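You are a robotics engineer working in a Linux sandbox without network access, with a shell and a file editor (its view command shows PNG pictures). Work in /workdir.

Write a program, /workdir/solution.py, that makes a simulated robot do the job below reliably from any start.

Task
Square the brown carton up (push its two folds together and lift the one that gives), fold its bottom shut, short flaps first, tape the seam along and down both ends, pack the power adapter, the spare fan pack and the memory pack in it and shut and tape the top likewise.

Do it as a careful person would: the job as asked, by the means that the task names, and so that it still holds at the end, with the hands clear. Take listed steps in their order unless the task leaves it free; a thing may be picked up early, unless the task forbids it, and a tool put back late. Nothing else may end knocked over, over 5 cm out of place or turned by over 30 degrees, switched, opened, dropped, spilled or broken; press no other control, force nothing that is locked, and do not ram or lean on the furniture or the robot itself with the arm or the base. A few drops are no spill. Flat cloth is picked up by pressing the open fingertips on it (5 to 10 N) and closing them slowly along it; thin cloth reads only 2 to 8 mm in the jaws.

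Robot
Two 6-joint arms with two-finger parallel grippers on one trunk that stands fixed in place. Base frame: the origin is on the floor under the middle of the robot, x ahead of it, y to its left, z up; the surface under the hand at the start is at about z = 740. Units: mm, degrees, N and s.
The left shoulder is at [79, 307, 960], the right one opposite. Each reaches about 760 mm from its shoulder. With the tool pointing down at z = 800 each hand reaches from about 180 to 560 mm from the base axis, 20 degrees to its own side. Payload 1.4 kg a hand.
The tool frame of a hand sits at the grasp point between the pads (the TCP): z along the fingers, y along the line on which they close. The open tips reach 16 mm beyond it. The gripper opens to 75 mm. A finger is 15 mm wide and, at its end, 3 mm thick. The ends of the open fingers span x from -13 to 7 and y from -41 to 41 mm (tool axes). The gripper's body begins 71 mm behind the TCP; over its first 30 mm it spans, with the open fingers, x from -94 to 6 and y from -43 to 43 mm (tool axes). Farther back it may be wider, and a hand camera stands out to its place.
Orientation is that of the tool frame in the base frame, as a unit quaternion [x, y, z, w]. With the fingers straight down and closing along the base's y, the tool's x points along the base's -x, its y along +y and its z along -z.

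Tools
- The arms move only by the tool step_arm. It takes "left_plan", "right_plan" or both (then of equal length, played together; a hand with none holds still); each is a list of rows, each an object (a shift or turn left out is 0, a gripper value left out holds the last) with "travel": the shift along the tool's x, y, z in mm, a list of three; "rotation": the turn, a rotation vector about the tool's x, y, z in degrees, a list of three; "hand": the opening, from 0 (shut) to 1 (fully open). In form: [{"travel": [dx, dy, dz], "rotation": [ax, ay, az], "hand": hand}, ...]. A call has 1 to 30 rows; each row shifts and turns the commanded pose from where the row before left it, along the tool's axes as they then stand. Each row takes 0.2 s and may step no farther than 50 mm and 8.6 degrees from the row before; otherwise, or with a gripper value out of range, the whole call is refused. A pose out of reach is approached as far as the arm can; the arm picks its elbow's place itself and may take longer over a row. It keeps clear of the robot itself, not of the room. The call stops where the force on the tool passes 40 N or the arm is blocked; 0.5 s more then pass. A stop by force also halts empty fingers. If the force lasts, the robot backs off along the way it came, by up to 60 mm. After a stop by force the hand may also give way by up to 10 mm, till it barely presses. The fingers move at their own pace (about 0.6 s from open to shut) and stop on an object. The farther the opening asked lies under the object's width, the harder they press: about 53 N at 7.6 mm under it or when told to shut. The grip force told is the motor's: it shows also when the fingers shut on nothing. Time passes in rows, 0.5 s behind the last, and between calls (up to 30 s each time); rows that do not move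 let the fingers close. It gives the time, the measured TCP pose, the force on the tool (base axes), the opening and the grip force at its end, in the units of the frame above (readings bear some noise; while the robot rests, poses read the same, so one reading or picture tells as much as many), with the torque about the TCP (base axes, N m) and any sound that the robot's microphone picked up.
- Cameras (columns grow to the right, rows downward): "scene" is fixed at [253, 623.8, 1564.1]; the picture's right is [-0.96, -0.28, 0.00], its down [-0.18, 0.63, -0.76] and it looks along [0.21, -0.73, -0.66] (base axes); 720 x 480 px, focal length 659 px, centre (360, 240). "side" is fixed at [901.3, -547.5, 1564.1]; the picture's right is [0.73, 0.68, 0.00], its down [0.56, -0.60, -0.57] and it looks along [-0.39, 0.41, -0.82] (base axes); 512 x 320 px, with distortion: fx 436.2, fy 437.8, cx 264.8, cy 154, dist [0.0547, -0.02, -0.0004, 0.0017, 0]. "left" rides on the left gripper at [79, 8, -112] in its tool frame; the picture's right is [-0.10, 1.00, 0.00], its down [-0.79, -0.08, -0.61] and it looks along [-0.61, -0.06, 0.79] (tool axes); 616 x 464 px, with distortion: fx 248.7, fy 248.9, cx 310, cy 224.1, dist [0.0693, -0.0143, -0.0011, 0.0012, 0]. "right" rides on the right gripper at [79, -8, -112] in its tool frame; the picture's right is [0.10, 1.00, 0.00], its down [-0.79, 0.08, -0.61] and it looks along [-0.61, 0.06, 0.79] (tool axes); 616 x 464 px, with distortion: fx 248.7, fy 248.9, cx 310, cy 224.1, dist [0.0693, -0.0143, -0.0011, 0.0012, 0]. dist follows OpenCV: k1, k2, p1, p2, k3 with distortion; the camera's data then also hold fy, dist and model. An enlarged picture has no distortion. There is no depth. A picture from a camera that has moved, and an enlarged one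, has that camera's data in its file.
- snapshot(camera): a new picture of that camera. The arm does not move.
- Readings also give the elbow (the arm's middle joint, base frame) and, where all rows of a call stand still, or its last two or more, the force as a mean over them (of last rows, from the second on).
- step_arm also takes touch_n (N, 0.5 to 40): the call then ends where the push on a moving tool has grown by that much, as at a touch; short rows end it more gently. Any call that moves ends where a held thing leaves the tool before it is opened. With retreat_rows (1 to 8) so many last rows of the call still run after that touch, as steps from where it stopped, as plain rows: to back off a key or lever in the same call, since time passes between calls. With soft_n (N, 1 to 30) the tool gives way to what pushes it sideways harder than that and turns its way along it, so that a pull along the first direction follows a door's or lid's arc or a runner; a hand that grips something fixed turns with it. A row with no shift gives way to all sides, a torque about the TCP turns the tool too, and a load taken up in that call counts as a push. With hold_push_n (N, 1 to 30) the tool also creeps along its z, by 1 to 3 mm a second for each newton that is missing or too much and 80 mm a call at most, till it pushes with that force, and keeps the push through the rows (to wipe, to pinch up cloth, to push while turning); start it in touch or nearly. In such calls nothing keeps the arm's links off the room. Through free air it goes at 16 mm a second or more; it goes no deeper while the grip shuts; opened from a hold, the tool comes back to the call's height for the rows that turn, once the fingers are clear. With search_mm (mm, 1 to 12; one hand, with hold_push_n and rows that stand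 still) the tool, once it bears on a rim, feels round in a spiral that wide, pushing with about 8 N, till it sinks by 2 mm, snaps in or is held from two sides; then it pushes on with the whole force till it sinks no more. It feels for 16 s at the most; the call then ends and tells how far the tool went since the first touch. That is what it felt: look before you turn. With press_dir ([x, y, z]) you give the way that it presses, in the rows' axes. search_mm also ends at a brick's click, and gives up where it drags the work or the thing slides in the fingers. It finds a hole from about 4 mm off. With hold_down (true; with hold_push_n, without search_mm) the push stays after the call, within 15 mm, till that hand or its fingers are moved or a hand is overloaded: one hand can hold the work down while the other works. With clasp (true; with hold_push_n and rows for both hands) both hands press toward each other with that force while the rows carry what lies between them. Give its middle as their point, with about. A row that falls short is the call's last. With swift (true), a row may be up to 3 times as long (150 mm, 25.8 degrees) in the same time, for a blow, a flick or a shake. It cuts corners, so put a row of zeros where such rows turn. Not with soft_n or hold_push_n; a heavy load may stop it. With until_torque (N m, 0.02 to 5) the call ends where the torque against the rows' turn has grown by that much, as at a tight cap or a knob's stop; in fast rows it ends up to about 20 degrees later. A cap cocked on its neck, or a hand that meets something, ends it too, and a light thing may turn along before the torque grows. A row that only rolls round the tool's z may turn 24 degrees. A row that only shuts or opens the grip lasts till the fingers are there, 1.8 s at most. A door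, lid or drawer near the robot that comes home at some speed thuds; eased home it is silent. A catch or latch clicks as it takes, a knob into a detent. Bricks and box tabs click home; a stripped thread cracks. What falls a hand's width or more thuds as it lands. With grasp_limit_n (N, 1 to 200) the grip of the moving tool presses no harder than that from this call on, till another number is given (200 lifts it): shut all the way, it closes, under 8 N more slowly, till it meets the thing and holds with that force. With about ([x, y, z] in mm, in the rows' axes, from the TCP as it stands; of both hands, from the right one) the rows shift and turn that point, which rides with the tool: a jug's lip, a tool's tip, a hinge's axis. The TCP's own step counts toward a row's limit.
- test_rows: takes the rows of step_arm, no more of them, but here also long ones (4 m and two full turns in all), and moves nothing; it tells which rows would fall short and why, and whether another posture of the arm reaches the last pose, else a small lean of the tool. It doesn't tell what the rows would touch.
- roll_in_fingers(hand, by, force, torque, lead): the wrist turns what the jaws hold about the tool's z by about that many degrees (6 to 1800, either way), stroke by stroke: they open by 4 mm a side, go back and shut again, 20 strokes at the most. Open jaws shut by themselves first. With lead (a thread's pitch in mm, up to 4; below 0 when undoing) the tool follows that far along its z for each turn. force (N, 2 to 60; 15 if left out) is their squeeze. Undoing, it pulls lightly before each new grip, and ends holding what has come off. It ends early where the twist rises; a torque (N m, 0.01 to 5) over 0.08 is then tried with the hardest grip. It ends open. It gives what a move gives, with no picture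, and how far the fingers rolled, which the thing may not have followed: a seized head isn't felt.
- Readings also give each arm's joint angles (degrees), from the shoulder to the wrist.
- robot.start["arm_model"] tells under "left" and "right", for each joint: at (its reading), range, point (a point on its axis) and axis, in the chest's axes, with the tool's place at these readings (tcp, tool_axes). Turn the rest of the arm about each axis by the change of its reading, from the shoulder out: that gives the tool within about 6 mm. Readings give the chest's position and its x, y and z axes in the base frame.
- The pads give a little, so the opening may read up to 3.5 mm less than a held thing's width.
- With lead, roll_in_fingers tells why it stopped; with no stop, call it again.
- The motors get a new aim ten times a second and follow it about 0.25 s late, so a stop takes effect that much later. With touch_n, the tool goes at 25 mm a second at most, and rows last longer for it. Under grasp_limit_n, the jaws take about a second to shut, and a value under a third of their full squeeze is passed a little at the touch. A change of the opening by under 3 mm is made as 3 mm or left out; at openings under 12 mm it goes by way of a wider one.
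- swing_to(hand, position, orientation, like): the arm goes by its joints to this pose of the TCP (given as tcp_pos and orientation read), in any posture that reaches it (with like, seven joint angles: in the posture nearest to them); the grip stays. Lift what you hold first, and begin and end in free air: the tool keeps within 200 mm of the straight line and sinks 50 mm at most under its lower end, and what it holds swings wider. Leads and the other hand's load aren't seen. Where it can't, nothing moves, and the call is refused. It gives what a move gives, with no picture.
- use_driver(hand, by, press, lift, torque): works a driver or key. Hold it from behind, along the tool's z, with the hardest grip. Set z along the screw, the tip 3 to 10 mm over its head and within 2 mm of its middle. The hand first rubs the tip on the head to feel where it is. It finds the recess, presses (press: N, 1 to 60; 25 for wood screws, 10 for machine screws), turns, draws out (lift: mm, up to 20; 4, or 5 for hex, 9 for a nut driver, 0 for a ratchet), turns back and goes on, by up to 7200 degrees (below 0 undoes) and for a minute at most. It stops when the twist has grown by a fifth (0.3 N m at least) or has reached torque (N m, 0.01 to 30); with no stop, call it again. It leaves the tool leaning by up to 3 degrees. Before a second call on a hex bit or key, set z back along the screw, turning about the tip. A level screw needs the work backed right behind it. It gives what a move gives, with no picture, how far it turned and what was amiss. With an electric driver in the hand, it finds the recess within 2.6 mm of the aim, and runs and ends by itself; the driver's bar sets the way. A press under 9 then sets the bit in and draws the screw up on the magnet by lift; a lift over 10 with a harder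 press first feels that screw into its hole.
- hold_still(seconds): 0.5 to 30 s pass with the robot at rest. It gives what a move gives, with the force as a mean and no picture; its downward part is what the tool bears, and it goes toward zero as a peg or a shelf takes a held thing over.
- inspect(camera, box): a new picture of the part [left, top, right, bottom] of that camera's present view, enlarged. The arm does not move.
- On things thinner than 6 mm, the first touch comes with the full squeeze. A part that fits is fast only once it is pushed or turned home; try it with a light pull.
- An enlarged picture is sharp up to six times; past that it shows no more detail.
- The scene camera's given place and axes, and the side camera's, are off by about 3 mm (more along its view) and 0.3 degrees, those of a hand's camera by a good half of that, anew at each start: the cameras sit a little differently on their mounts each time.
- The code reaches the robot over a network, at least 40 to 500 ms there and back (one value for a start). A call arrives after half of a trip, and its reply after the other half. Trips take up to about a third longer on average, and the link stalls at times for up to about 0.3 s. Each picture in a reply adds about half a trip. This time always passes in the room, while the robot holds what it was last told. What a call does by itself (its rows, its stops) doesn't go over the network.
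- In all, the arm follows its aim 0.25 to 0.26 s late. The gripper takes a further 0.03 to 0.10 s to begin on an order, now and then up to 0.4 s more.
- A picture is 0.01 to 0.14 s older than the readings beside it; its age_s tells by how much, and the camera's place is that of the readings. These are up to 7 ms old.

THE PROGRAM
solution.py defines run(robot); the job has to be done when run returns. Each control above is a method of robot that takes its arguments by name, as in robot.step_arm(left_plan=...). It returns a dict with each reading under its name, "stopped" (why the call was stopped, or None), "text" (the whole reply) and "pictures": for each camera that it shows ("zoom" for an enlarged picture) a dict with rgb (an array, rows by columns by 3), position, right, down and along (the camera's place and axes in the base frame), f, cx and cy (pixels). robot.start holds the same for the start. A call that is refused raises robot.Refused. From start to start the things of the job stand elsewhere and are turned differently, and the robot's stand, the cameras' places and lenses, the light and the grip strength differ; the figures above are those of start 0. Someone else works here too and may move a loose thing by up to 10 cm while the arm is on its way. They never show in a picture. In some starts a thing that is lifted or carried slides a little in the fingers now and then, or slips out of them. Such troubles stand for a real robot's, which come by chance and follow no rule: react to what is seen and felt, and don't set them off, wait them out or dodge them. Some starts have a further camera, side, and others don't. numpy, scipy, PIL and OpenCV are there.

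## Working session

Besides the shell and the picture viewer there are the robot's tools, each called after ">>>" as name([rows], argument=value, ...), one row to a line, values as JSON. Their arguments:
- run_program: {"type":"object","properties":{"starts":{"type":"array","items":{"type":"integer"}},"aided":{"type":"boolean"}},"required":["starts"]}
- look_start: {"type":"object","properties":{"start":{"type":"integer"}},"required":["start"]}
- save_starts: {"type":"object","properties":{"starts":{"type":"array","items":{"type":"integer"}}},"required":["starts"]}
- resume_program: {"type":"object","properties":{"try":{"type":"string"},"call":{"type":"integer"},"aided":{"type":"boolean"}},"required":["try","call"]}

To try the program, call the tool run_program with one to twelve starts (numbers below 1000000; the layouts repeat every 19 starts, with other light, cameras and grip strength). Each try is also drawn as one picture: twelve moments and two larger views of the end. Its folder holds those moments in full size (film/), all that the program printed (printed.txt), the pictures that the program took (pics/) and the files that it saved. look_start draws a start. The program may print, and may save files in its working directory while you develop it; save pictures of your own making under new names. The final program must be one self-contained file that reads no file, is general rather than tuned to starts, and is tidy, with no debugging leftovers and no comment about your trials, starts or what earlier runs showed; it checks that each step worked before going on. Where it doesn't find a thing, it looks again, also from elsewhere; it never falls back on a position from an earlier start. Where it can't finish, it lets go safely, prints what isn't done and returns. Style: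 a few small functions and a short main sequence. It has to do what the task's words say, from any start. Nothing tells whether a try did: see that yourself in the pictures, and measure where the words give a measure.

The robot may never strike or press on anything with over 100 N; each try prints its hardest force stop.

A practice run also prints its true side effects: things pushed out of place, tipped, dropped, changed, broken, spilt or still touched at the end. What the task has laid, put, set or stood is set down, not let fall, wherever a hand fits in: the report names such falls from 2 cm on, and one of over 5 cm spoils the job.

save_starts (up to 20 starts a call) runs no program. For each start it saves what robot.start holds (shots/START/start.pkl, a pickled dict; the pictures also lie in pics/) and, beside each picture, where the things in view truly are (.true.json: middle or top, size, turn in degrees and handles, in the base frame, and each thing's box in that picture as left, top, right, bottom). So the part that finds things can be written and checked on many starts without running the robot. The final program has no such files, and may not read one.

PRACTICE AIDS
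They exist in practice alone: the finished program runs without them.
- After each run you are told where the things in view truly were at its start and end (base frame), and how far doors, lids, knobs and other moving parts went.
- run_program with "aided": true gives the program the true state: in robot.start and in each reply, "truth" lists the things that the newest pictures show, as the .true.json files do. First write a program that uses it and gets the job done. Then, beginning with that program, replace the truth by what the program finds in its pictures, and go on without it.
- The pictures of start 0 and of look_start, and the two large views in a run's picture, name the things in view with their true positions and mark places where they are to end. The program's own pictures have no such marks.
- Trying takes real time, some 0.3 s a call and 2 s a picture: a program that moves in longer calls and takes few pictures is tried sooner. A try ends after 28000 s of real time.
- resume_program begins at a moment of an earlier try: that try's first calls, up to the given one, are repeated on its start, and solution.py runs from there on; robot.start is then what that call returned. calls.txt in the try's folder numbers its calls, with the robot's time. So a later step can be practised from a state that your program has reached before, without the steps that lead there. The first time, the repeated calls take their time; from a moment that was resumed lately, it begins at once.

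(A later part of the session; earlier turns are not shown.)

```bash
cd /workdir && cat src/d_cell.py src/e_look.py
```

```text
# ---------------------------------------------------------------- the work cell

BOARD_SHAPE = [block((-180, y, -1), (180, y + 220, 0)) for y in (-440, -220, 0, 220)]
PACKS = (('fan pack', blue_colours, (85, 56, 26)), ('power adapter', black_colours, (108, 46, 30)), ('memory pack', green_colours, (92, 44, 20)))
FELL_SHORT = r'(\w+) hand out of reach.*?row (\d+).*?short by ([\d.]+) mm'
RAN_EMPTY = r'row (\d+) \((\w+).*left the tool'


class Cell:
    """The robot and the things before it."""

    def __init__(self, robot):
        self.robot, self.last, self.gun_home = robot, robot.start, None
        self.dice = np.random.default_rng(0)
        self.arms = {name: Arm(self, name) for name in SIDE}
        self.left, self.right, self.scene = self.arms['left'], self.arms['right'], SceneCamera()
        self.board = Thing(self, 'board', board_colours, BOARD_SHAPE, range(-12, 13, 4))
        self.carton, self.gun = Carton(self), Gun(self)
        self.packs = [Thing(self, name, colours, [CORNERS * size / 2], range(0, 180, 15), 1.0) for name, colours, size in PACKS]
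        self.belief = Belief()
        for eye in (self.left, self.right, self.scene):
            self.belief.reset(eye, eye.SPREAD)
        for thing in [self.board, self.carton, self.gun] + self.packs:
            self.belief.reset(thing, np.r_[FOUND, np.full(len(thing.values), 2.0)])

    def send(self, paths, widths, options):
        """One call of the robot. It ends at a row that falls short, and after a stop both arms aim at where they are."""
        aims = {arm: arm.aims(path) for arm, path in paths.items()}
        try:
            self.last = self.robot.step_arm(**{arm.name + '_plan': plan_for(aims[arm], widths.get(arm)) for arm in aims}, **options)
        except self.robot.Refused as refusal:
            raise Trouble(f'a move was refused: {refusal}')
        short = {name: (int(row), float(lack)) for name, row, lack in re.findall(FELL_SHORT, self.last['text'])}
        row = min([row for row, _ in short.values()], default=-1)
        for arm, T in aims.items():
            share = short[arm.name][1] / (math.dist(T[row, :3, 3], T[row - 1, :3, 3]) + 0.01) if arm.name in short else 0
            arm.was_told(between(T[row], T[row - 1], min(share, 1)))
        for arm in self.arms.values() if self.last['stopped'] else ():
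            arm.was_told(arm.reading)
        return self.last['stopped'] or ('out of reach' if short else '')

    def play(self, paths, widths, **options):
        """Run equally long paths of joint angles, one set a row. A stop is trouble, unless it only tells that jaws ran empty as meant."""
        if joint_margin(np.array(list(paths.values()))).min() < 0:
            raise Trouble('a hand cannot reach its aim')
        first = 0
        while first < len(next(iter(paths.values()))):
            stop = self.send({arm: path[first:first + 30] for arm, path in paths.items()}, widths, options)
            emptied = re.search(RAN_EMPTY, stop)
            for arm in self.arms.values():
                if arm.held and (emptied and emptied[2] == arm.name or arm.held is not self.carton and arm.width < 8):
                    arm.lose_hold()
            if stop and not emptied:
                raise Trouble(f'a move was stopped: {stop}')
            first += int(emptied[1]) - 1 if emptied else 30

    def move(self, goals, step=30.0, turn=7.0, widths=None, **options):
        """Move one or both hands straight through the poses given for them."""
        paths = {arm: [arm.aim] for arm in goals}
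        for poses in zip(*goals.values()):
            legs = [(path, path[-1], T) for path, T in zip(paths.values(), poses)]
            rows = int(max(rows_between(A, B, step, turn) for _, A, B in legs)) + 1
            for path, A, B in legs:
                path += [between(A, B, (k + 1) / rows) for k in range(rows)]
        self.play({arm: arm.joints(np.array(path[1:])) for arm, path in paths.items()}, widths or {}, **options)

    def loose_things(self):
        held = [arm.held for arm in self.arms.values()]
        return [thing for thing in [self.carton, self.gun] + self.packs if thing.place is not None and thing not in held]

    def obstacles(self, but=()):
        """Boxes round the table, the robot's stand, the card that leans behind the board, and the things."""
        boxes = [box_around(np.eye(4), points) for points in (block((-500, -2000, 0), (2000, 2000, TOP)), BEAM, POLE)]
        if self.board.place is not None:
            boxes.append(box_around(self.board.place @ pose((197, 0, 0), rot(Y, 24)), block((0, -230, -50), (300, 450, 380))))
        return boxes + [thing.box() for thing in self.loose_things() if thing not in but]

    def on_board(self, points, margin):
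        if self.board.place is None:
            return np.ones(np.shape(points)[:-1], bool)
        return (np.abs(apply(inv(self.board.place), points)[..., :2]) < (180 - margin, 440 - margin)).all(-1)

    def view(self, eye):
        self.last = {**self.last, **self.robot.snapshot(camera=eye.name)}
        return self.prepared(eye, self.last['pictures'][eye.name])

    def prepared(self, eye, picture):
        """The view of a picture, with the robot marked in it and the board's colour taken from it."""
        view = View(eye, picture)
        view.hide(BEAM, 2)
        for arm in self.arms.values():
            view.hide_arm(arm)
            if arm.held is not None:
                arm.held.place = arm.place @ inv(arm.hold)
        view.inside = view.free
        return view

    def single_out(self, view, thing):
        view.free = view.inside.copy()
        for other in [self.carton, self.gun] + self.packs:
            if other is not thing and other.place is not None:
                view.hide(apply(other.place, other.skin()), 3)
        if self.board.place is not None:
            spots = np.stack(np.meshgrid(np.arange(-160, 161, 16), np.arange(-420, 421, 20), 0), -1)[:, :, 0]
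            pixels = view.project(apply(self.board.place, spots))
            colours = sample(view.rgb, pixels)[sample(view.free, pixels) > 0.99]
            if len(colours) > 10:
                view.ground = commonest(colours)

    def see(self, view, thing, near=None, reach=160):
        """Measure a thing in a view, and search round about if it is not clearly where it was believed.

        Returns how far off the thing may still be, as seen from that camera: without bound if it was not seen."""
        self.single_out(view, thing)
        guesses = [] if thing.place is None else [(thing.place, thing.values)] + thing.guesses
        fits = self.belief.best_fits(view, thing, guesses)
        if reach and (not fits or thing.guesses and fits[0][0].share < 0.9):
            before = self.belief.covariance.copy()
            self.belief.loosen(thing, FOUND)
            fits = self.belief.best_fits(view, thing, [fit[1:] for fit in fits] + [
                (T, values) for place, values in guesses or [(near, thing.values)]
                for T in likely_places(view, thing, place if near is None or thing.guesses else near, values, reach)]) or fits
            if not fits:
                self.belief.covariance = before
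        if not fits:
            return math.inf
        (fit, thing.place, thing.values), *rivals = fits
        self.belief.update(view, thing, fit)
        rivals = [(nudged(place, rival.change), values + rival.change[6:]) for rival, place, values in rivals]
        thing.guesses = [rival for rival in rivals if thing.offset(*rival) > 25][:3]
        x, y, *_, yaw = np.diag(fit.covariance)[:6]
        return math.sqrt(x + y + yaw * (thing.radius / 57) ** 2)


# ---------------------------------------------------------------- looking for things

TURNS = np.array([rot(Z, way) @ rot(Y, lean) @ rot(Z, roll - way) @ DOWN for lean in range(0, 76, 15)
                  for way in np.linspace(0, 360, 1 + lean // 3, endpoint=False) for roll in range(0, 360, 20)])
SIGHT = unit((-0.22, 0, 1))
SURE = 4.0
PUSHED = (8, 8, 0.5, 0.3, 0.3, 4)


def outlooks(arm, target, distance):
    """The free joint angles at which the hand's camera faces the target, from this far or, if there are but few, from nearer by."""
    q = np.zeros((0, 6))
    for share in (1, 0.8, 0.65):
        more = arm.joints(pose(target, TURNS) @ pose(-share * distance * SIGHT - (79, 0, -112)))
        more = more[joint_margin(more) > 8]
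        q = np.vstack([q, more[arm.clearance(more) > 20]]) if len(more) else q
        if len(q) > 25:
            break
    return q


def viewpoint(arm, thing, target, distance, tried=(), along=None):
    """Joint angles from which the hand's camera has a free view of the target: near by, but unlike those tried."""
    q = outlooks(arm, target, distance)
    if len(q) == 0:
        raise Trouble(f'the {arm.name} hand cannot get a view of the {thing.name}')
    eyes = apply(arm.tool(q), (79, 0, -112))
    rays = np.linspace(eyes, target, 10)[:-1]
    others, radii = arm.other.balls(arm.other.q)
    gaps = [(cdist(rays.reshape(-1, 3), others) - radii - 40).min(1).reshape(rays.shape[:-1])]
    gaps += [box_gap(rays, box) - 15 for box in arm.cell.obstacles(but=[thing])[1:]]
    cost = np.linalg.norm((q - arm.order) * LEVERS, axis=1) + 30 * np.maximum(-np.min(gaps, (0, 1)), 0)
    cost += 100 * np.maximum(35 - arm.clearance(q), 0) + 40 * arm.cell.dice.random(len(q))
    cost += 2500 * (1 - (target - eyes) @ unit(-Z if along is None else along) / np.linalg.norm(target - eyes, axis=1))
    for earlier in tried:
        cost += 15 * np.maximum(80 - np.linalg.norm((q - earlier) * (1, 1, 1, 1, 1.5, 0.6), axis=1), 0)
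    return q[cost.argmin()]


def find(arm, thing, distance=260, along=None, sure=SURE, spot=(0, 0, 0)):
    """Look with a hand's camera, from one place after another, till the thing's place is known well. Returns the last view."""
    cell, tried = arm.cell, []
    cell.belief.loosen(thing, PUSHED)
    spots = itertools.cycle(SIDE[arm.name] * np.array([(70, 320, 0), (-40, 300, 0), (0, 0, 0), (0, -250, 0)]))
    for attempt in range(8):
        near, away = thing.place, distance + 20 * attempt
        if near is None or (attempt > 3 and thing is not cell.carton):
            near, away = lying_at(thing, *apply(cell.board.place, next(spots))[:2]), 420
        tried.append(viewpoint(arm, thing, apply(near, spot), away, tried, along))
        arm.go(arm.tool(tried[-1]))
        view = cell.view(arm)
        doubt = cell.see(view, thing, near, 280)
        spot_packs(cell, view, near)
        if doubt < sure:
            return view
        if attempt % 2:
            cell.see(cell.view(cell.scene), thing, near, 450)
    raise Trouble(f'the {thing.name} is not found')


def spot_packs(cell, view, near):
    """Search a view for the packs whose places are not known."""
    for pack in cell.packs:
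        if pack.place is None:
            cell.see(view, pack, lying_at(pack, *near[:2, 3]), 480)


def glance(thing, *eyes):
    """Measure a thing anew with cameras that stay where they are. Tells whether one of them saw it."""
    cell = thing.cell
    cell.belief.loosen(thing, PUSHED)
    return min(cell.see(cell.view(eye), thing) for eye in eyes) < 2.5 * SURE


def approach(thing, width, goals):
    """Bring hands to the places that goals() gives by a thing, and follow the thing if it has been moved meanwhile."""
    cell, settled = thing.cell, False
    for _ in range(5):
        before, arms = (thing.place, thing.values), goals()
        for arm, T in arms.items():
            arm.go(T, None if arm.held else width)
        if settled:
            return
        seen = glance(thing, cell.scene, *arms)
        if not seen:
            find(next(iter(arms)), thing)
        settled = thing.offset(*before) < 15
        if seen and settled:
            return
    raise Trouble(f'the {thing.name} does not lie still')


def check_hold(arm):
    """Measure how the held thing sits in the jaws, in which it may have slid."""
    cell, thing = arm.cell, arm.held
    cell.belief.reset(thing, np.full(6 + len(thing.values), 5.0))
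    if cell.see(cell.view(arm), thing, reach=0) < 2 * SURE:
        arm.hold = inv(thing.place) @ arm.place


def rest(arm, width=None):
    """Go out of the way. Hanging free, the arm also shows if the robot's aim is not the one that was noted."""
    arm.go(pose((290, 400 * SIDE[arm.name], 990), rot(Z, 20 * SIDE[arm.name]) @ DOWN), width)
    if rows_between(arm.sent, arm.reading, 9, 4) > 1:
        arm.was_told(arm.reading)


def find_flat_carton(cell):
    """Search the table before the robot with the scene camera, then with the hands' cameras."""
    near, tried = pose((450, -150, TOP + 6), LYING), []
    view = cell.view(cell.scene)
    for arm in (cell.right, cell.left) * 3:
        if cell.see(view, cell.carton, near, 350) < 10:
            return
        tried.append(viewpoint(arm, cell.carton, near[:3, 3], 420, tried))
        arm.go(arm.tool(tried[-1]))
        view = cell.view(arm)
        if cell.see(view, cell.carton, near, 350) > 10:
            rest(arm)
            view = cell.view(cell.scene)
    raise Trouble('the carton is not found')


def calibrate(arm, looks=4):
    """Look at the flat carton from many sides, which shows the errors of the arm's readings."""
    cell, tried, seen = arm.cell, [], 0
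    while seen < looks:
        if len(tried) > 2 * looks:
            raise Trouble(f'the {arm.name} camera does not see the carton')
        tried.append(viewpoint(arm, cell.carton, cell.carton.place[:3, 3], 340, tried, (0.3, -0.3 * SIDE[arm.name], -1)))
        arm.go(arm.tool(tried[-1]))
        view = cell.view(arm)
        seen += cell.see(view, cell.carton) < SURE
        cell.see(view, cell.board)
        spot_packs(cell, view, cell.board.place)


def survey(cell):
    find_flat_carton(cell)
    cell.board.place = flat_pose(*cell.carton.place[:2, 3], TOP, 0)
    cell.belief.reset(cell.board, (40, 40, 0.5, 0.1, 0.1, 4))
    for arm in (cell.left, cell.right):
        rest(arm)
    view = cell.view(cell.scene)
    cell.see(view, cell.board)
    cell.see(view, cell.gun, lying_at(cell.gun, *cell.board.place[:2, 3]), 480)
    spot_packs(cell, view, cell.board.place)
    for arm, things in ((cell.right, [cell.gun]), (cell.left, cell.packs)):
        calibrate(arm)
        for thing in things:
            find(arm, thing, 300, sure=1.5 * SURE)
        rest(arm)
```

```bash
cd /workdir && cat src/h_pack.py src/i_tape.py src/j_main.py
```

```text
# ---------------------------------------------------------------- carrying things, and packing

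SLANTS = ((0, 0), (0, 10), (0, -10), (0.5, -16), (-0.5, 16), (0.6, -24), (-0.6, 24))
BERTHS = {'power adapter': (37, 0, 20), 'fan pack': (-29, 0, -20), 'memory pack': (-22, 26, -12)}


def room_at(arm, thing, T, more=(), width=75):
    """What the joints and the open hand have to spare at these poses by a thing, and above them. Below 0 it won't do."""
    q, above = arm.joints(T), arm.joints(raised(T, 60))
    gap = arm.clearance(q, width, [*arm.cell.obstacles(but=[thing])[1:], *more])
    return np.minimum(np.minimum(joint_margin(q), joint_margin(above)) - 4, gap - 2)


def take(arm, thing, choose_hold, width, thickness, force):
    """Grip a thing that lies on the board, by the hold that choose_hold() gives, and lift it a little."""
    approach(thing, width, lambda: {arm: raised(thing.place @ choose_hold(), 60)})
    hold = choose_hold()
    T = thing.place @ hold
    arm.move(raised(T, 38), step=15)
    arm.move(T, step=8)
    arm.stay(8, 0, grasp_limit_n=force)
    if not -5 < arm.width - thickness < 4 + 25 * abs(hold[0, 1]):
        arm.stay(4, width)
        arm.move(raised(T, 60), step=12)
        raise Trouble(f'the {thing.name} is not gripped')
    arm.source = thing.place
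    arm.carry(thing, hold)
    arm.move(raised(T, 15), step=6, turn=4)


def let_go(arm, width):
    T = arm.aim
    arm.held.expect(np.r_[4, 4, 1, 0.4, 0.4, 3], (arm.place @ inv(arm.hold), arm.held.values))
    arm.carry(None)
    arm.move(T, step=15, turn=5)
    arm.stay(5, width)


def put(arm, place, width):
    """Lay what a hand holds on the board."""
    thing, T = arm.held, place @ arm.hold
    arm.move(raised(T, 15), step=15, turn=4)
    arm.move(raised(T, -1), step=5)
    let_go(arm, width)
    thing.place = lying_at(thing, *thing.place[:2, 3], heading(thing.place))
    arm.move(raised(T, 60), step=15)


def put_back(arm):
    arm.go(raised(arm.source @ arm.hold, 60))
    put(arm, arm.source, min(arm.width + 30, 75))


def size_of(pack):
    return 2 * pack.skin().max(0)


def pack_holds(pack, leans=(42, 45), slants=((0, 0),)):
    """Holds across a pack, with the fingers leaning along it. For more reach they may be tilted across it and swung aside."""
    length, width, height = size_of(pack)
    return np.array([pose((0, 0, max((width / 2 + 14) * abs(sin(tilt * height)) - 3, 0)), rot(Z, end + swing) @ rot(X, tilt * height))
                     @ pose((12 if swing else 40 - length / 2, 0, 5 - height / 2 + 16 * cos(a)), aim((-sin(a), 0, -cos(a)), X))
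                     for tilt, swing in slants for a in leans for end in (0, 180)])


def shifting_holds(arm, pack):
    """The plainest holds by which a hand can take a pack where it lies."""
    holds = pack_holds(pack, (8, 16, 0, 24, -8, 32, -16, 40, -24, 46), SLANTS)
    return holds[room_at(arm, pack, pack.place @ holds) > 0][:16]


def best_hold(arm, pack, holds, *places):
    """The first of the holds that leaves most to spare at all these places."""
    room = np.min([room_at(arm, pack, place @ holds) for place in places], 0) if len(holds) else [-1]
    if max(room) < 0:
        raise Trouble(f'the {pack.name} lies where it cannot be gripped')
    return holds[np.argmax(np.minimum(room, 6))]


def packable(pack, place):
    """Whether the left hand can take a pack from there as it must go into the carton."""
    carton = box_around(station(pack.cell), CORNERS * (120, 90, 121))
    return room_at(pack.cell.left, pack, place @ pack_holds(pack), [carton]).max() > 3


def in_the_way(pack, places):
    """How far a pack at these places would reach in where the carton is to be opened, or to be stood and turned over."""
    cell, carton = pack.cell, pack.cell.carton
    zones = [box_around(station(cell), block((-135, -115, -400), (135, 150, 0)))]
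    if carton.lies:
        zones.append(box_around(under(carton), block((-125, -330, -200), (125, 165, 200))))
    rim = np.vstack([pack.skin(), pack.skin() * (0, 1, 1)])
    return -np.min([box_gap(apply(places, rim), zone).min(-1) for zone in zones], 0)


def room_round(thing, places):
    """How far a thing at these places would be from the other things and from the board's edge."""
    corners = apply(places, np.vstack([thing.skin() * (a, 1, 1) for a in (1, 0.4, 0)]))
    gaps = np.min([box_gap(corners, box).min(-1) for box in thing.cell.obstacles(but=[thing])[1:]], 0)
    return np.where(thing.cell.on_board(corners, -12).all(-1), gaps, -1)


def parking(arm, pack):
    """The best free place to which a hand can shift a pack, to be packed from there; or None."""
    cell, here, holds = pack.cell, pack.place, shifting_holds(arm, pack)
    x, y, turn = (a.ravel() for a in np.meshgrid(np.arange(-150, 151, 25), np.arange(60, 411, 25), np.arange(-90, 91, 15)))
    places = flat_pose(x + cell.board.place[0, 3], y + cell.board.place[1, 3], here[2, 3], heading(here) + turn)
    gaps, spare = room_round(pack, places), joint_margin(cell.left.joints(places[:, None] @ pack_holds(pack))).max(1)
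    cost = np.linalg.norm(places[:, :2, 3] - here[:2, 3], axis=1) + np.abs(turn) + 6 * np.maximum(45 - gaps, 0)
    cost += 6 * np.maximum(45 - spare, 0) + 30 * np.maximum(in_the_way(pack, places) + 12, 0) * (arm is cell.left)
    allowed = (gaps > 15) & (joint_margin(arm.joints(places[:, None] @ holds)) > 8).any(1)
    best = [k for k in sorted(np.flatnonzero(allowed), key=cost.__getitem__)[:150] if room_at(arm, pack, places[k] @ holds).max() > 3]
    return places[min(best, key=lambda k: cost[k] + 250 * (not packable(pack, places[k])))] if best else None


def drag(pack):
    """With a finger tip on its top, slide a pack that cannot be gripped to where there is more room for that."""
    cell, grips = pack.cell, pack_holds(pack, (0, 20, 40))
    places = pose([rot(Z, way) @ X * far for far in (50, 80, 110) for way in range(0, 360, 15)]) @ pack.place
    room = np.max([room_at(arm, pack, places[:, None] @ grips).max(1) for arm in cell.arms.values()], 0)
    gaps = np.minimum(room_round(pack, places), room_round(pack, (places + pack.place) / 2) + 15)
    shift = pose(places[np.argmax(np.minimum(room, 15) + 3 * np.minimum(gaps, 20)), :3, 3] - pack.place[:3, 3])
    fingers = tip_at(apply(pack.place, (0, 0, size_of(pack)[2] / 2)), TURNS)
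    rooms = {arm: np.min([room_at(arm, pack, T, cell.obstacles()[:1], 0) for T in (fingers, shift @ fingers)], 0) for arm in cell.arms.values()}
    arm = max(rooms, key=lambda arm: rooms[arm].max())
    if rooms[arm].max() < 0:
        raise Trouble(f'the {pack.name} is out of reach')
    hold = inv(pack.place) @ fingers[np.argmax(np.minimum(rooms[arm], 10))]
    approach(pack, 0, lambda: {arm: raised(pack.place @ hold, 60)})
    T = pack.place @ hold
    pack.expect(FOUND, (shift @ pack.place, pack.values))
    arm.move(raised(T, 10), *[arm.pushing(P, -7 * Z, (0, 0, 16)) for P in (T, shift @ T)], raised(shift @ T, 60), step=6)


def park(pack):
    """Shift a pack to a better place."""
    cell, width = pack.cell, size_of(pack)[1]
    for arm in (cell.left, cell.right):
        place = parking(arm, pack)
        if place is not None:
            take(arm, pack, lambda: best_hold(arm, pack, shifting_holds(arm, pack), pack.place, place), width + 25, width, 18)
            arm.move(raised(pack.place @ arm.hold, 48), step=20)
            arm.go(raised(place @ arm.hold, 48))
            put(arm, place, width + 25)
            break
    else:
        drag(pack)
    rest(cell.right)
    find(cell.left, pack, 280)


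def make_room(cell):
    """Shift the packs that lie in the carton's way, or so that they could not be packed from there."""
    for pack in cell.packs * 3:
        if in_the_way(pack, pack.place) > 0 or not packable(pack, pack.place):
            park(pack)


def stow(cell, pack):
    """Lay a pack in the open carton, well away from the left flap. The hand goes in aslant, with its camera."""
    arm, carton = cell.left, cell.carton
    (length, width, height), (side, floor, tilt) = size_of(pack), BERTHS[pack.name]
    take(arm, pack, lambda: best_hold(arm, pack, pack_holds(pack), pack.place), width + 25, width, 18)
    berth = pose((length / 2 - 101, side, floor - 41 + (height * cos(tilt) + width * abs(sin(tilt))) / 2), rot(X, tilt))
    inside = berth @ pose(R=rot(Z, 180 * (arm.hold[0, 0] < 0))) @ arm.hold
    way = [pose((x, y, z), inside[:3, :3]) for x, y, z in ((40, side / 2, 160), (-10, side / 2, 130), (-52, side / 2, 98), (-58, side, floor + 15))]
    arm.move(raised(arm.aim, 40), step=15)
    approach(carton, None, lambda: {arm: carton.place @ way[0]})
    arm.move(*[carton.place @ T for T in way[1:]], step=12)
    arm.move(carton.place @ inside, step=6)
    let_go(arm, width + 12)
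    arm.move(*[carton.place @ T for T in way[::-1]], step=12)


def lies_inside(pack):
    """Whether a look down into the carton shows the pack's colour there, and not just card in the shade."""
    cell = pack.cell
    spots = np.stack(np.meshgrid(np.arange(-106, 107, 4), np.arange(-72, 73, 4), -15), -1)[:, :, 0]
    for aside in (0, 0.25, -0.25):
        view = find(cell.left, cell.carton, 330, cell.carton.place[:3, :3] @ (-abs(aside), aside, -1), 2 * SURE)
        cell.single_out(view, pack)
        pixels = view.project(apply(cell.carton.place, spots))
        colours = sample(view.rgb, pixels).reshape(-1, 3)
        unlike_card = np.ptp(np.log((colours + 8) / (commonest(colours) + 8)), axis=1) > 0.2
        area = 16 * (unlike_card & (sample(pack.colours(view)[1] * view.inside, pixels).ravel() > 0.3)).sum()
        log('INSIDE', pack.name, round(area / np.prod(size_of(pack)[:2]), 2))
        if area > 0.2 * np.prod(size_of(pack)[:2]):
            return True
    return False


def pack_in(cell, name):
    pack, = (pack for pack in cell.packs if pack.name == name)
    for _ in range(4):
        if box_gap(pack.place[:3, 3], cell.carton.box()) < 10 and lies_inside(pack):
            cell.packs.remove(pack)
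            return
        recentre(cell)
        find(cell.left, pack, 280)
        for _ in range(3):
            if not packable(pack, pack.place):
                park(pack)
        stow(cell, pack)
    raise Trouble(f'the {name} does not end up in the carton')


# ---------------------------------------------------------------- taping

def gun_holds(leans, side):
    return np.array([tip_at((-50, -17.5, -14), aim((sin(a), 0, -cos(a)), side * X)) for a in leans])


WORKING_HOLD = gun_holds([18], 1)
TURNING_HOLDS = np.vstack([gun_holds((25, 15, 33, 40), -1), gun_holds((18, 5, 30), 1)])


def shift_gun(cell, place):
    """Lay the gun in another place, or as far toward it as the wrist can turn it at one go."""
    arm, gun = cell.right, cell.gun
    for share in (1, 0.7, 0.4):
        goal = between(gun.place, place, share)
        if np.minimum(room_at(arm, gun, gun.place @ TURNING_HOLDS), room_at(arm, gun, goal @ TURNING_HOLDS)).max() > 2:
            break
    take(arm, gun, lambda: best_hold(arm, gun, TURNING_HOLDS, gun.place, goal), 55, 23, 200)
    put(arm, goal, 55)


def handy_place(cell):
    """The nearest place for the gun from which the right hand can take it in the hold for taping."""
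    arm, gun, here = cell.right, cell.gun, cell.gun.place
    x, y, turn = (a.ravel() for a in np.meshgrid(np.arange(-120, 31, 15), np.arange(-40, 61, 20), np.arange(0, 91, 6)))
    places = flat_pose(here[0, 3] + x, here[1, 3] + y, here[2, 3], heading(here) + turn)
    skin = apply(places, gun.skin())
    gaps = np.min([box_gap(skin, box).min(-1) for box in cell.obstacles(but=[gun])[1:]], 0)
    room = np.minimum(room_at(arm, gun, places @ WORKING_HOLD[0]), np.max([room_at(arm, gun, places @ hold) for hold in TURNING_HOLDS], 0))
    cost = np.hypot(x, y) + turn + 15 * np.maximum(10 - room, 0) + 5 * np.maximum(60 - gaps, 0) + 500 * ~cell.on_board(places[:, :3, 3], 70)
    return places[cost.argmin()]


def take_gun(cell):
    arm, gun = cell.right, cell.gun
    find(arm, gun, 300)
    if cell.gun_home is None:
        cell.gun_home = gun.place
    if room_at(arm, gun, gun.place @ WORKING_HOLD).max() < 2:
        shift_gun(cell, handy_place(cell))
        find(arm, gun, 300)
    take(arm, gun, lambda: best_hold(arm, gun, WORKING_HOLD, gun.place), 55, 23, 200)
    arm.move(raised(arm.aim, 45), step=12)


def roller_at(arm, point, nose, force=(0, 0, 0)):
    """The aim with which the gun's roller pushes at a point of the carton's frame, with the gun's nose down by an angle."""
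    C, R = arm.cell.carton.place, rot(Z, 180) @ rot(Y, nose) @ rot(X, 90)
    return arm.pushing(C @ pose(point - R @ ROLLER, R) @ arm.hold, C[:3, :3] @ force, apply(inv(arm.hold), ROLLER))


def hold_long_flaps(cell):
    """The left fingers straddle the seam near its end and press both long flaps shut. The gun waits by the other end."""
    arm, R = cell.left, aim((-1, 0, -1.2), -Z)
    approach(cell.carton, 72, lambda: {arm: at(arm, R, (70, 0, 145)), cell.right: roller_at(cell.right, (-175, 0, 40), 96)})
    check_hold(cell.right)
    arm.move(at(arm, R, (68, 0, 95)), at(arm, R, (68, 0, 70), (0, 0, -4)), step=10)
    arm.move(*[at(arm, R, (68, 0, 52), (0, 0, -5))] * 3, step=6, width=42)
    arm.hold_down(16)
    if apply(inv(cell.carton.place), arm.tip)[2] > 59:
        raise Trouble('the long flaps do not shut')


def flattest_nose(arm):
    """The gun goes down the left end as nearly level as the robot's pole lets the wrist behind it."""
    for nose in range(24, 37, 2):
        middles, radii = arm.balls(arm.joints(roller_at(arm, (133, 0, 30), nose)))
        if (box_gap(middles, box_around(np.eye(4), POLE)) - radii).min() > 12:
            break
    return nose


def lay_tape(cell):
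    """Roll the tape up the right end, along the seam and down the left end, and cut it there.

    Once the tape sticks, the gun cannot leave before the cut, so it goes on after a stop."""
    left, right, aside = cell.left, cell.right, 0.0
    low, flat = -3 if cell.carton.floored else -18, flattest_nose(right)

    def roll(*legs):
        nonlocal aside
        for x, z, nose, push, press in legs:
            try:
                right.move(roller_at(right, (x, aside, z), nose, (push, 0, -press)), step=5, turn=3)
            except Trouble:
                if right.held is None:
                    raise
            off = apply(inv(cell.carton.place) @ right.place @ inv(right.hold), ROLLER)[1]
            aside = np.clip(aside - 0.6 * off, -12, 12)
    roll((-150, low, 96, 0, 0), (-136, low, 96, 0, 0), (-123, low, 96, 4, 0), (-123, 18, 96, 5, 0), (-123, 43, 96, 5, 0), (-125, 50, 96, 0, 0),
         (-122, 66, 88, 0, 0), (-104, 66, 80, 0, 0), (-102, 58, 76, 0, 5), (-80, 58, 71, 1, 8), (-55, 58, 66, 1, 8))
    R = aim((-0.62, 0.67, -0.41), -Z)
    left.lift_off(at(left, aim((-1, 0, -1.2), -Z), (100, -20, 90)))
    left.move(at(left, R, (75, -90, 90)), width=0)
    left.move(at(left, R, (55, -58, 70)), at(left, R, (55, -56, 47), (0, 0, -4)), step=10)
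    left.hold_down(12)
    roll(*[(x, 58, 60 - x / 10, 1.5, 8) for x in (-25, 5, 35, 65, 95)], (108, 58, 46, 1, 4), (136, 44, 40, 0, 0), (133, 30, flat, 0, 0),
         (122, 30, flat, -4, 0), (122, 10, flat, -4, 0), *[(123, low - 3, nose, -3.5, 0) for nose in (flat, 42, 60)], (160, low, 58, 0, 0))
    left.lift_off(at(left, R, (65, -110, 100)))


def tape_shows(arm):
    """Whether the tape stands out from the card on this hand's half of the seam and down that end."""
    carton, end, shown = arm.cell.carton, SIDE[arm.name], np.zeros(2, bool)
    spots = np.array([[(end * x, 0, 47.5) for x in (10, 50, 90)], [(end * 113.5, 0, z) for z in (35, 27, 19)]])
    for aside in (0, 0.8, -0.8):
        view = find(arm, carton, 310, carton.place[:3, :3] @ (-1.5 * end, aside, -1), 3 * SURE, (80 * end, 0, 20))
        pixels = np.array([view.project(apply(carton.place, spots + y * Y)) for y in (-42, -9, 9, 42)])
        tints = np.log(sample(view.rgb, pixels) + 8)
        contrast = np.linalg.norm(tints[1] + tints[2] - tints[0] - tints[3], axis=-1) / 2 * sample(view.inside, pixels).min(0)
        log('TAPE', arm.name, ints(100 * contrast.ravel()))
        shown |= np.median(contrast, 1) > 0.13
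        if shown.all():
            break
    rest(arm)
    return shown.all() and min(carton.values[3:5]) > 80


def tape(cell):
    left, right, carton = cell.left, cell.right, cell.carton
    for _ in range(3):
        if min(carton.values[3:5]) > 80 and tape_shows(right) and tape_shows(left):
            return
        recentre(cell)
        rest(left)
        take_gun(cell)
        hold_long_flaps(cell)
        expect_flaps(carton, (90, 90, 90, 90))
        lay_tape(cell)
        rest(left)
        right.move(roller_at(right, (170, 0, 110), 60), step=15, turn=4)
        put_back(right)
    raise Trouble('the tape does not hold')


def return_gun(cell):
    for _ in range(4):
        find(cell.right, cell.gun, 300)
        if cell.gun.offset(cell.gun_home, cell.gun.values) < 25:
            return
        shift_gun(cell, cell.gun_home)
    raise Trouble('the tape gun is not back in its place')


# ---------------------------------------------------------------- the job

def draw_back(arm):
    """Set down what a hand holds, and lift the hand clear."""
    above = arm.eased(raised(arm.place @ pose((0, 0, -25)), 60), margin=4)
    if arm.pressing:
        arm.lift_off(above)
    elif arm.held is arm.cell.carton:
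        set_down(arm, station(arm.cell))
    elif arm.held:
        arm.move(above, step=12)
        put_back(arm)
    else:
        if arm.cell.last[arm.name + '_grip_force'] > 5 and arm.width > 1.5:
            arm.stay(4, arm.width + 30)
        arm.move(above, step=12)


def withdraw(cell):
    """Bring both hands to rest, empty."""
    for action, arm in itertools.product((draw_back, rest), (cell.left, cell.right)):
        for _ in range(3):
            with contextlib.suppress(Trouble):
                action(arm)
                break


def attempt(cell, step, *arguments, tries=5):
    """Do a step; after trouble draw back, look at the carton and take the step up again. Tells whether it was done."""
    for count in range(tries):
        try:
            if count and step is not survey:
                doubt_flaps(cell.carton)
                look_over(cell)
            step(cell, *arguments)
            return True
        except Trouble as trouble:
            print(f'Trouble: {trouble}.')
            withdraw(cell)
    return False


STEPS = [('find the things', survey), ('make room', make_room), ('square the carton up', set_up),
         ('fold its bottom shut', shut_flaps), ('tape its bottom', tape), ('turn it over', turn_over),
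         *[(f'pack the {name}', pack_in, name) for name in BERTHS],
         ('fold its top shut', shut_flaps), ('tape its top', tape)]


def run(robot):
    cell, left_to_do = Cell(robot), list(STEPS)
    while left_to_do and attempt(cell, *left_to_do[0][1:]):
        left_to_do.pop(0)
    if cell.gun_home is not None and not attempt(cell, return_gun):
        left_to_do.append(('put the tape gun back',))
    withdraw(cell)
    print('Not done: ' + ', '.join(step[0] for step in left_to_do) + '.' if left_to_do else 'The carton is packed and taped.')
```

```bash
cd /workdir && cat src/f_square.py src/f_turn.py src/g_flaps.py
```

```text
# ---------------------------------------------------------------- squaring the carton and standing it up

def touch(arm, frame, R, point, force=(0, 0, 0)):
    """The aim with which the finger tips push with a force at a point. The tool's axes R, point and force are in a frame."""
    return arm.pushing(arm.eased(frame @ tip_at(point, R)), frame[:3, :3] @ force, (0, 0, 12))


def under(carton):
    """Level frame on the board under the middle of the wall on which the carton lies; y runs to the left along that wall."""
    skew = carton.values[0]
    x, y, _ = apply(carton.place, (75 * sin(skew), 75 * cos(skew), 0))
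    return flat_pose(x, y, TOP, heading(carton.place) - 90)


def expect_skews(carton, wall, *skews):
    guesses = [(wall @ pose((0, 0, 3.5), LYING) @ pose((-75 * sin(s), -75 * cos(s), 0)), np.r_[s, np.zeros(8)]) for s in skews]
    carton.expect(np.r_[8, 12, 3, 0.4, 0.4, 4, 8, np.full(8, 2.0)], *guesses)


def at_left_fold(arm, wall, opened, force=0.0, off=0.0, lift=0.0):
    """The left finger at its fold. With its tip on the board, it first leans so as to meet the fold at the height of the crease."""
    lean = np.interp(opened, (35, 80), (33, 43))
    return touch(arm, wall, aim((0.22, -sin(lean), -cos(lean)), -X), (-5, 112.5 + off, 1.5 + lift), (0, -0.75 * force, -min(3 + 0.35 * force, 9)))


def at_right_fold(arm, wall, lean, opened, force=0.0, off=0.0, lift=0.0):
    """The right finger's flank at its fold, when the wall below that fold has risen by this angle.

    Near square the finger leans over the fold and presses down too, so that the carton does not slide when the left one leaves."""
    lean, depth = np.interp(opened, (50, 85), (lean, -35)), np.interp(opened, (2, 45), (8.5, 15))
    slope, down = max(opened, 90 - lean, 90), np.interp(opened, (2, 5, 70, 90, 105, 130), (2, 0, 0, 7, 7, 4)) * (force > 0)
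    point = np.array([-5, -110 - 150 * cos(opened), 3.5 + 150 * sin(opened) + lift])
    point += depth * np.array([0, cos(slope), -sin(slope)]) - (4 + off) * np.array([0, sin(slope), cos(slope)])
    return touch(arm, wall, aim((0.15, sin(lean), -cos(lean)), -X), point, (0, force, -down))


def push_folds(cell, lean, force):
    """The left finger stands at the left fold; the right one pushes the right fold toward it and lifts it as it gives.

    As the creases spring back, it goes on well past square."""
    left, right, carton = cell.left, cell.right, cell.carton
    start = np.clip(90 - carton.values[0], 2, 90)
    approach(carton, 0, lambda: {left: at_left_fold(left, under(carton), start, 0, 20, 70),
                                 right: at_right_fold(right, under(carton), lean, start, 0, 20, 70)})
    wall = under(carton)
    expect_skews(carton, wall, 0, 15, 30, 55, 88)

    def push(*stages, off=0, lift=0):
        cell.move({left: [at_left_fold(left, wall, *stage, off, lift) for stage in stages],
                   right: [at_right_fold(right, wall, lean, *stage, off, lift) for stage in stages]}, step=8, turn=4)
    push((start, 0), off=14)
    if start < 20:
        push((start, 4), (start, 9), *[(max(a, start), force) for a in (5, 12, 24)], (35, 0.7 * force), (45, 0.4 * force))
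        if np.linalg.norm(left.tip - right.tip) > 360:
            push((20, 6), (2, 5), (2, 0))
            push((2, 0), off=15, lift=60)
            return
    push(*[(a, 3) for a in np.linspace(max(start, 55), 94, 5)])
    left.move(at_left_fold(left, wall, 94, 0, 8, 8), at_left_fold(left, wall, 94, 0, 150, 130), step=20)
    right.move(*[at_right_fold(right, wall, lean, a, 2.5) for a in np.linspace(100, 138, 6)], step=8)
    right.stay(15)
    right.move(*[at_right_fold(right, wall, lean, a) for a in np.linspace(138, 80, 8)], step=8)
    right.move(at_right_fold(right, wall, lean, 80, 0, 20, 60))


def station(cell):
    """Where the carton is to stand while it is shut and taped: on the board and within easy reach of both hands."""
    x, y, _ = cell.board.place[:3, 3]
    ahead, aside = max(min(x - 350, 22), x - 470), np.clip(-290 - y, 0, 45)
    return flat_pose(400 + ahead, -130 + 0.55 * ahead - aside, TOP + cell.carton.depth, 133)


def flap_grip(arm, carton, goal):
    """The easiest hold on the upper flap of the lying carton, the hand's place before that flap, and its place once it has bent it up."""
    def grip(slant, bend):
        hold, hinge = tip_at((0, -76.7, 88), aim(-cos(slant) * Z - sin(slant) * X, X - Z)), pose((0, -76.7, 45.5))
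        bent = carton.place @ hinge @ pose(R=rot(X, bend)) @ inv(hinge) @ hold
        return hold, pose(carton.place[:3, :3] @ (45, 0, 72) - 10 * Z) @ bent, bent

    def ease(grip):
        hold, before, bent = grip
        way = [before, bent, between(raised(bent, 80), raised(goal @ hold, 50), 0.5), goal @ hold]
        return min(joint_margin(arm.joints(np.array(way))).min(), 12) - 0.3 * angle(-bent[2, 2], 1) - 0.1 * abs(angle(-hold[0, 2], -hold[2, 2]) - 52)
    return max((grip(slant, bend) for slant in range(20, 71, 8) for bend in (20, 27, 35, 45)), key=ease)


def stand_up(cell):
    """Lift the carton by its upper flap and stand it at the station with that flap's end upward."""
    arm, carton, goal = cell.left, cell.carton, station(cell)
    approach(carton, 60, lambda: {arm: flap_grip(arm, carton, goal)[1]})
    hold, before, bent = flap_grip(arm, carton, goal)
    arm.move(raised(bent, -15), step=12)
    arm.move(bent, width=0, step=4, grasp_limit_n=40)
    arm.stay(4)
    if not 1.5 < arm.width < 7:
        arm.stay(4, 60)
        arm.move(before, step=15)
        raise Trouble('the flap is not gripped')
    arm.carry(carton, hold)
    hanging = bent @ inv(hold)
    hanging[2, 3] = goal[2, 3] + 74
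    arm.move(*[between(hanging, raised(goal, 60), t) @ hold for t in np.linspace(0, 1, 5)], step=12, turn=4)
    check_hold(arm)
    set_down(arm, goal)


def set_down(arm, place):
    """Stand the carton level and without pressing on it, which would skew it."""
    carton, T = arm.held, place @ arm.hold
    arm.move(raised(T, 30), step=12, turn=4)
    arm.move(raised(T, 4), step=5)
    carton.fall(place)
    arm.carry(None)
    arm.stay(4, 40)
    arm.move(pose(place[:3, :3] @ (45, 0, 72)) @ T, step=15)


def look_over(cell):
    """Measure the carton anew, from the side that shows its skew if it lies."""
    return find(cell.left, cell.carton, *((340, (1, -0.4, -1), 0.7 * SURE) if cell.carton.lies else (380, (0.5, -0.6, -1))))


def set_up(cell):
    carton, pushes = cell.carton, iter(((3, 22), (0, 24), (3, 24), (6, 25), (-3, 26), (3, 27), (8, 27), (0, 27)))
    while carton.lies:
        push = next(pushes, None)
        if push is None:
            raise Trouble('the carton does not stay square and stand')
        if carton.values[0] < 3:
            stand_up(cell)
        else:
            push_folds(cell, *push)
            rest(cell.right)
        look_over(cell)


# ---------------------------------------------------------------- sliding and turning the carton between two finger tips

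FINGER_AXES = {'left': aim((-1, 0, -1), Y) @ rot(Z, 15), 'right': rot(X, -55) @ aim((sin(34), 0, -cos(34)), Y) @ rot(Z, 160)}


def footing(T):
    """Level frame on the board under a pose."""
    return flat_pose(*T[:2, 3], TOP, heading(T))


def finger_axes(arm, way):
    """The lean of a finger, round the line between both tips, that leaves its arm most room along a way."""
    R = rot(X, (0, 10, -10, 20, -20, 30, 40)) @ FINGER_AXES[arm.name]
    q = arm.joints(np.array([T @ tip_at(SIDE[arm.name] * gap * X, R) for T in way for gap in (114, 145)]))
    gaps = arm.clearance(q, 0, arm.cell.obstacles(but=[arm.cell.carton])).min(0)
    return R[(np.minimum(joint_margin(q).min(0), 12) + 2 * np.minimum(gaps, 20)).argmax()]


def clasp(cell, way, outcome):
    """Clasp the carton's ends between the corners of two finger tips, on which it can swing, and move it.

    way() gives the poses for the point midway between the tips; outcome() the carton's place and values to expect."""
    carton, axes = cell.carton, {arm: finger_axes(arm, way()) for arm in cell.arms.values()}

    def tips(*stages):
        return {arm: [touch(arm, T, R, SIDE[arm.name] * gap * X, (-SIDE[arm.name] * force, 0, force / 16)) for T, gap, force in stages]
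                for arm, R in axes.items()}
    approach(carton, 0, lambda: {arm: T for arm, (T,) in tips((raised(way()[0], 25), 148, 0)).items()})
    first, *_, last = poses = way()
    carton.expect(np.r_[10, 15, 0.7, 0.6, 0.6, 5, 2, np.full(8, 4.0)], outcome(), (carton.place, carton.values))
    cell.move(tips((first, 135, 0), (first, 114, 0), *[(T, 114, 8) for T in poses]), step=6)
    cell.move(tips((raised(last, 2), 114, 0), (raised(last, 10), 140, 0), (raised(last, 60), 148, 0)), step=8)
    rest(cell.right)


def recentre(cell):
    """Slide the carton back to the station if it has strayed."""
    carton, goal = cell.carton, footing(station(cell))
    stray = inv(goal) @ footing(carton.place)
    if np.linalg.norm(stray[:2, 3]) > 35 or abs(heading(stray)) > 7:
        clasp(cell, lambda: [raised(between(footing(carton.place), goal, t), 78 if carton.floored else 98) for t in np.linspace(0, 1, 4)],
              lambda: (station(cell), carton.values))
        look_over(cell)
        rest(cell.left)


def tip_over(cell):
    """Lift the carton near its front wall, so that it swings round, and lay it on its back wall."""
    carton, goal = cell.carton, footing(station(cell)) @ flat_pose(-5, -10, 0, -22)

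    def way():
        lift = [footing(carton.place) @ pose((0, y, height)) for y, height in ((55, 103), (55, 118), (48, 135), (35, 155), (20, 180))]
        return lift + [raised(goal, height) for height in (175, 131)]
    clasp(cell, way, lambda: (goal @ pose((0, -18, 78.5), rot(X, -90)), np.r_[-carton.values[0], carton.values[[5, 6, 8, 7, 1, 2, 4, 3]]]))


def turn_over(cell):
    carton = cell.carton
    for _ in range(5):
        look_over(cell)
        if carton.lies:
            stand_up(cell)
        elif carton.floored:
            return
        else:
            tip_over(cell)
    raise Trouble('the carton does not turn over')


# ---------------------------------------------------------------- shutting the flaps

def at(arm, R, point, force=(0, 0, 0)):
    """As touch, in the carton's frame."""
    carton = arm.cell.carton
    return touch(arm, carton.place, R, point + X * point[1] * sin(carton.values[0]), force)


def expect_flaps(carton, *choices):
    """After work on the upper flaps: their angles are near one of these sets, and the carton may have slid."""
    guesses = [(carton.place, np.r_[carton.values[0], flaps, carton.values[5:]]) for flaps in (*choices, carton.values[1:5])]
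    carton.expect(np.r_[6, 6, 0.7, 0.6, 0.6, 3, 3, np.full(4, 10.0), np.full(4, 2.0)], *guesses)


def doubt_flaps(carton):
    """After trouble, the upper flaps of the standing carton may be at any stage of their folding."""
    if not (carton.guesses or carton.lies):
        expect_flaps(carton, carton.values[1:5], (0, 0, 0, 0), (30, 0, 0, 0), (92, 0, 0, 0), (92, 42, 0, 0), (92, 85, 50, 0), (92, 85, 50, 50), (90, 90, 90, 90))


def wedge(arm, R, out, fold, along, slope=41, inset=22, lean=22):
    """The aim that holds a flap at an angle by a steep push on its edge, which does not shift the light carton.

    out is the way that the flap's wall faces; slope is that of the finger's flank, inset how far the tip lies past the edge."""
    hinge, spring = (111.75 * out + 41.5 * Z, 240) if out[0] else (76.7 * out + 45.5 * Z, 420)
    flank, lean = max(fold, slope), np.clip(90 - fold, 0, lean)
    point = hinge + 76 * (Z * cos(fold) - out * sin(fold)) + along * np.abs(np.cross(out, Z))
    point += inset * (out * sin(flank) - Z * cos(flank)) + 4 * (out * cos(flank) + Z * sin(flank))
    force = spring * np.clip(0.4 + fold / 25, 0, 1) / ((76 if fold < slope else 76 - inset) * max(sin(fold + lean), 0.3))
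    return at(arm, R, point, -force * (out * sin(lean) + Z * cos(lean)))


def fold_short(cell, out):
    arm, R = cell.right, aim(0.47 * out + (0, -0.05, -1), Y)
    approach(cell.carton, 0, lambda: {arm: at(arm, R, 130 * out + (0, 15, 165))})
    arm.move(at(arm, R, 132 * out + (0, 15, 105)), step=15)
    arm.move(*[wedge(arm, R, out, fold, 15) for fold in np.arange(0, 91, 7.5)], step=8)
    arm.move(wedge(arm, R, out, 70, 15), at(arm, R, 100 * out + (0, 15, 100)), at(arm, R, 105 * out + (0, 15, 160)), step=15)


def crease_left_flap(cell):
    """Push the left flap down into the carton and pinch it against its wall, so that it springs back no further than level."""
    arm, carton, R = cell.right, cell.carton, aim(-Z, Y)
    entry = 164 - 76 * sin(min(carton.values[1], 32))

    def jaws(x, z, force=0):
        return at(arm, R, (x, 22, z), (0, 0, -force))
    approach(carton, 75, lambda: {arm: jaws(entry, 160)})
    arm.move(jaws(entry, 100), step=15)
    arm.move(jaws(120, 88), jaws(102, 72, 2), jaws(98, 58, 3), jaws(96, 45, 4), jaws(96, 25, 4), step=8)
    if apply(inv(carton.place), arm.tip)[2] < 36:
        arm.move(jaws(96, 5, 4), step=8)
        for width in (45, 10):
            arm.move(*[jaws(116 - width / 2, 3, 4)] * 4, step=4, width=width, grasp_limit_n=30)
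        arm.move(*[jaws(96, 10)] * 3, step=8, width=75)
        expect_flaps(carton, (92, *carton.values[2:5]))
    arm.move(jaws(96, 50), jaws(100, 155), step=12)


def fold_long(cell, out):
    """The left finger folds a long flap down and stays on it. Returns the poses by which it leaves."""
    arm, R = cell.left, aim(0.45 * out + (-0.8, 0, -0.42), -Z)
    folds = [wedge(arm, R, out, fold, 55, 58, 20, 16) for fold in np.arange(0, 91, 7.5)]
    arm.go(at(arm, R, 97 * out + (65, 0, 165)), 0)
    arm.move(at(arm, R, 99 * out + (55, 0, 125)), step=15)
    arm.move(*folds, step=8)
    return folds[8], at(arm, R, 50 * out + (55, 0, 115)), at(arm, R, 40 * out + (100, 0, 155))


def fold_long_flaps(cell):
    """While the left finger folds each long flap, the right one holds down the flap that was folded before it."""
    left, right, carton, R = cell.left, cell.right, cell.carton, aim((0, -0.3, -1), Y)
    look_over(cell)
    approach(carton, 0, lambda: {right: at(right, R, (-95, -22, 160))})
    right.move(at(right, R, (-95, -22, 110)), step=15)
    right.move(*[wedge(right, R, -X, fold, -22, 0, 18) for fold in (40, 60, 80, 95)], step=8)
    leaving = fold_long(cell, Y)
    expect_flaps(carton, (90, 85, 50, 50), (90, 85, 50, carton.values[4]))
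    right.move(at(right, R, (-60, -22, 70)), at(right, R, (-60, 25, 70)), wedge(right, R, Y, 90, -60, 0, 24), step=10)
    left.move(*leaving, step=10)
    left.move(*fold_long(cell, -Y), step=10)
    right.move(at(right, R, (-60, 38, 75)), at(right, R, (-60, 50, 150)), step=10)


def shut_flaps(cell):
    """Fold the short flaps, then the long ones over them. These stay ajar till they are taped.

    A short flap jams in a skewed carton, but squares it as it springs back."""
    carton = cell.carton
    rest(cell.left)
    for turn in range(12):
        skew, left, right, *long = carton.values[:5]
        if min(long) > 38:
            return
        recentre(cell)
        if left < 15 or left < 60 and abs(skew) > 3.5 + turn:
            fold_short(cell, X)
            expect_flaps(carton, (30, right, *long))
        elif left < 80:
            crease_left_flap(cell)
        elif right < 28:
            fold_short(cell, -X)
            expect_flaps(carton, (left, 42, *long))
        else:
            fold_long_flaps(cell)
        if not glance(carton, cell.scene, cell.right):
            find(cell.right, carton, 380, (0.3, 0.8, -1))
    raise Trouble('the flaps do not stay folded')
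```

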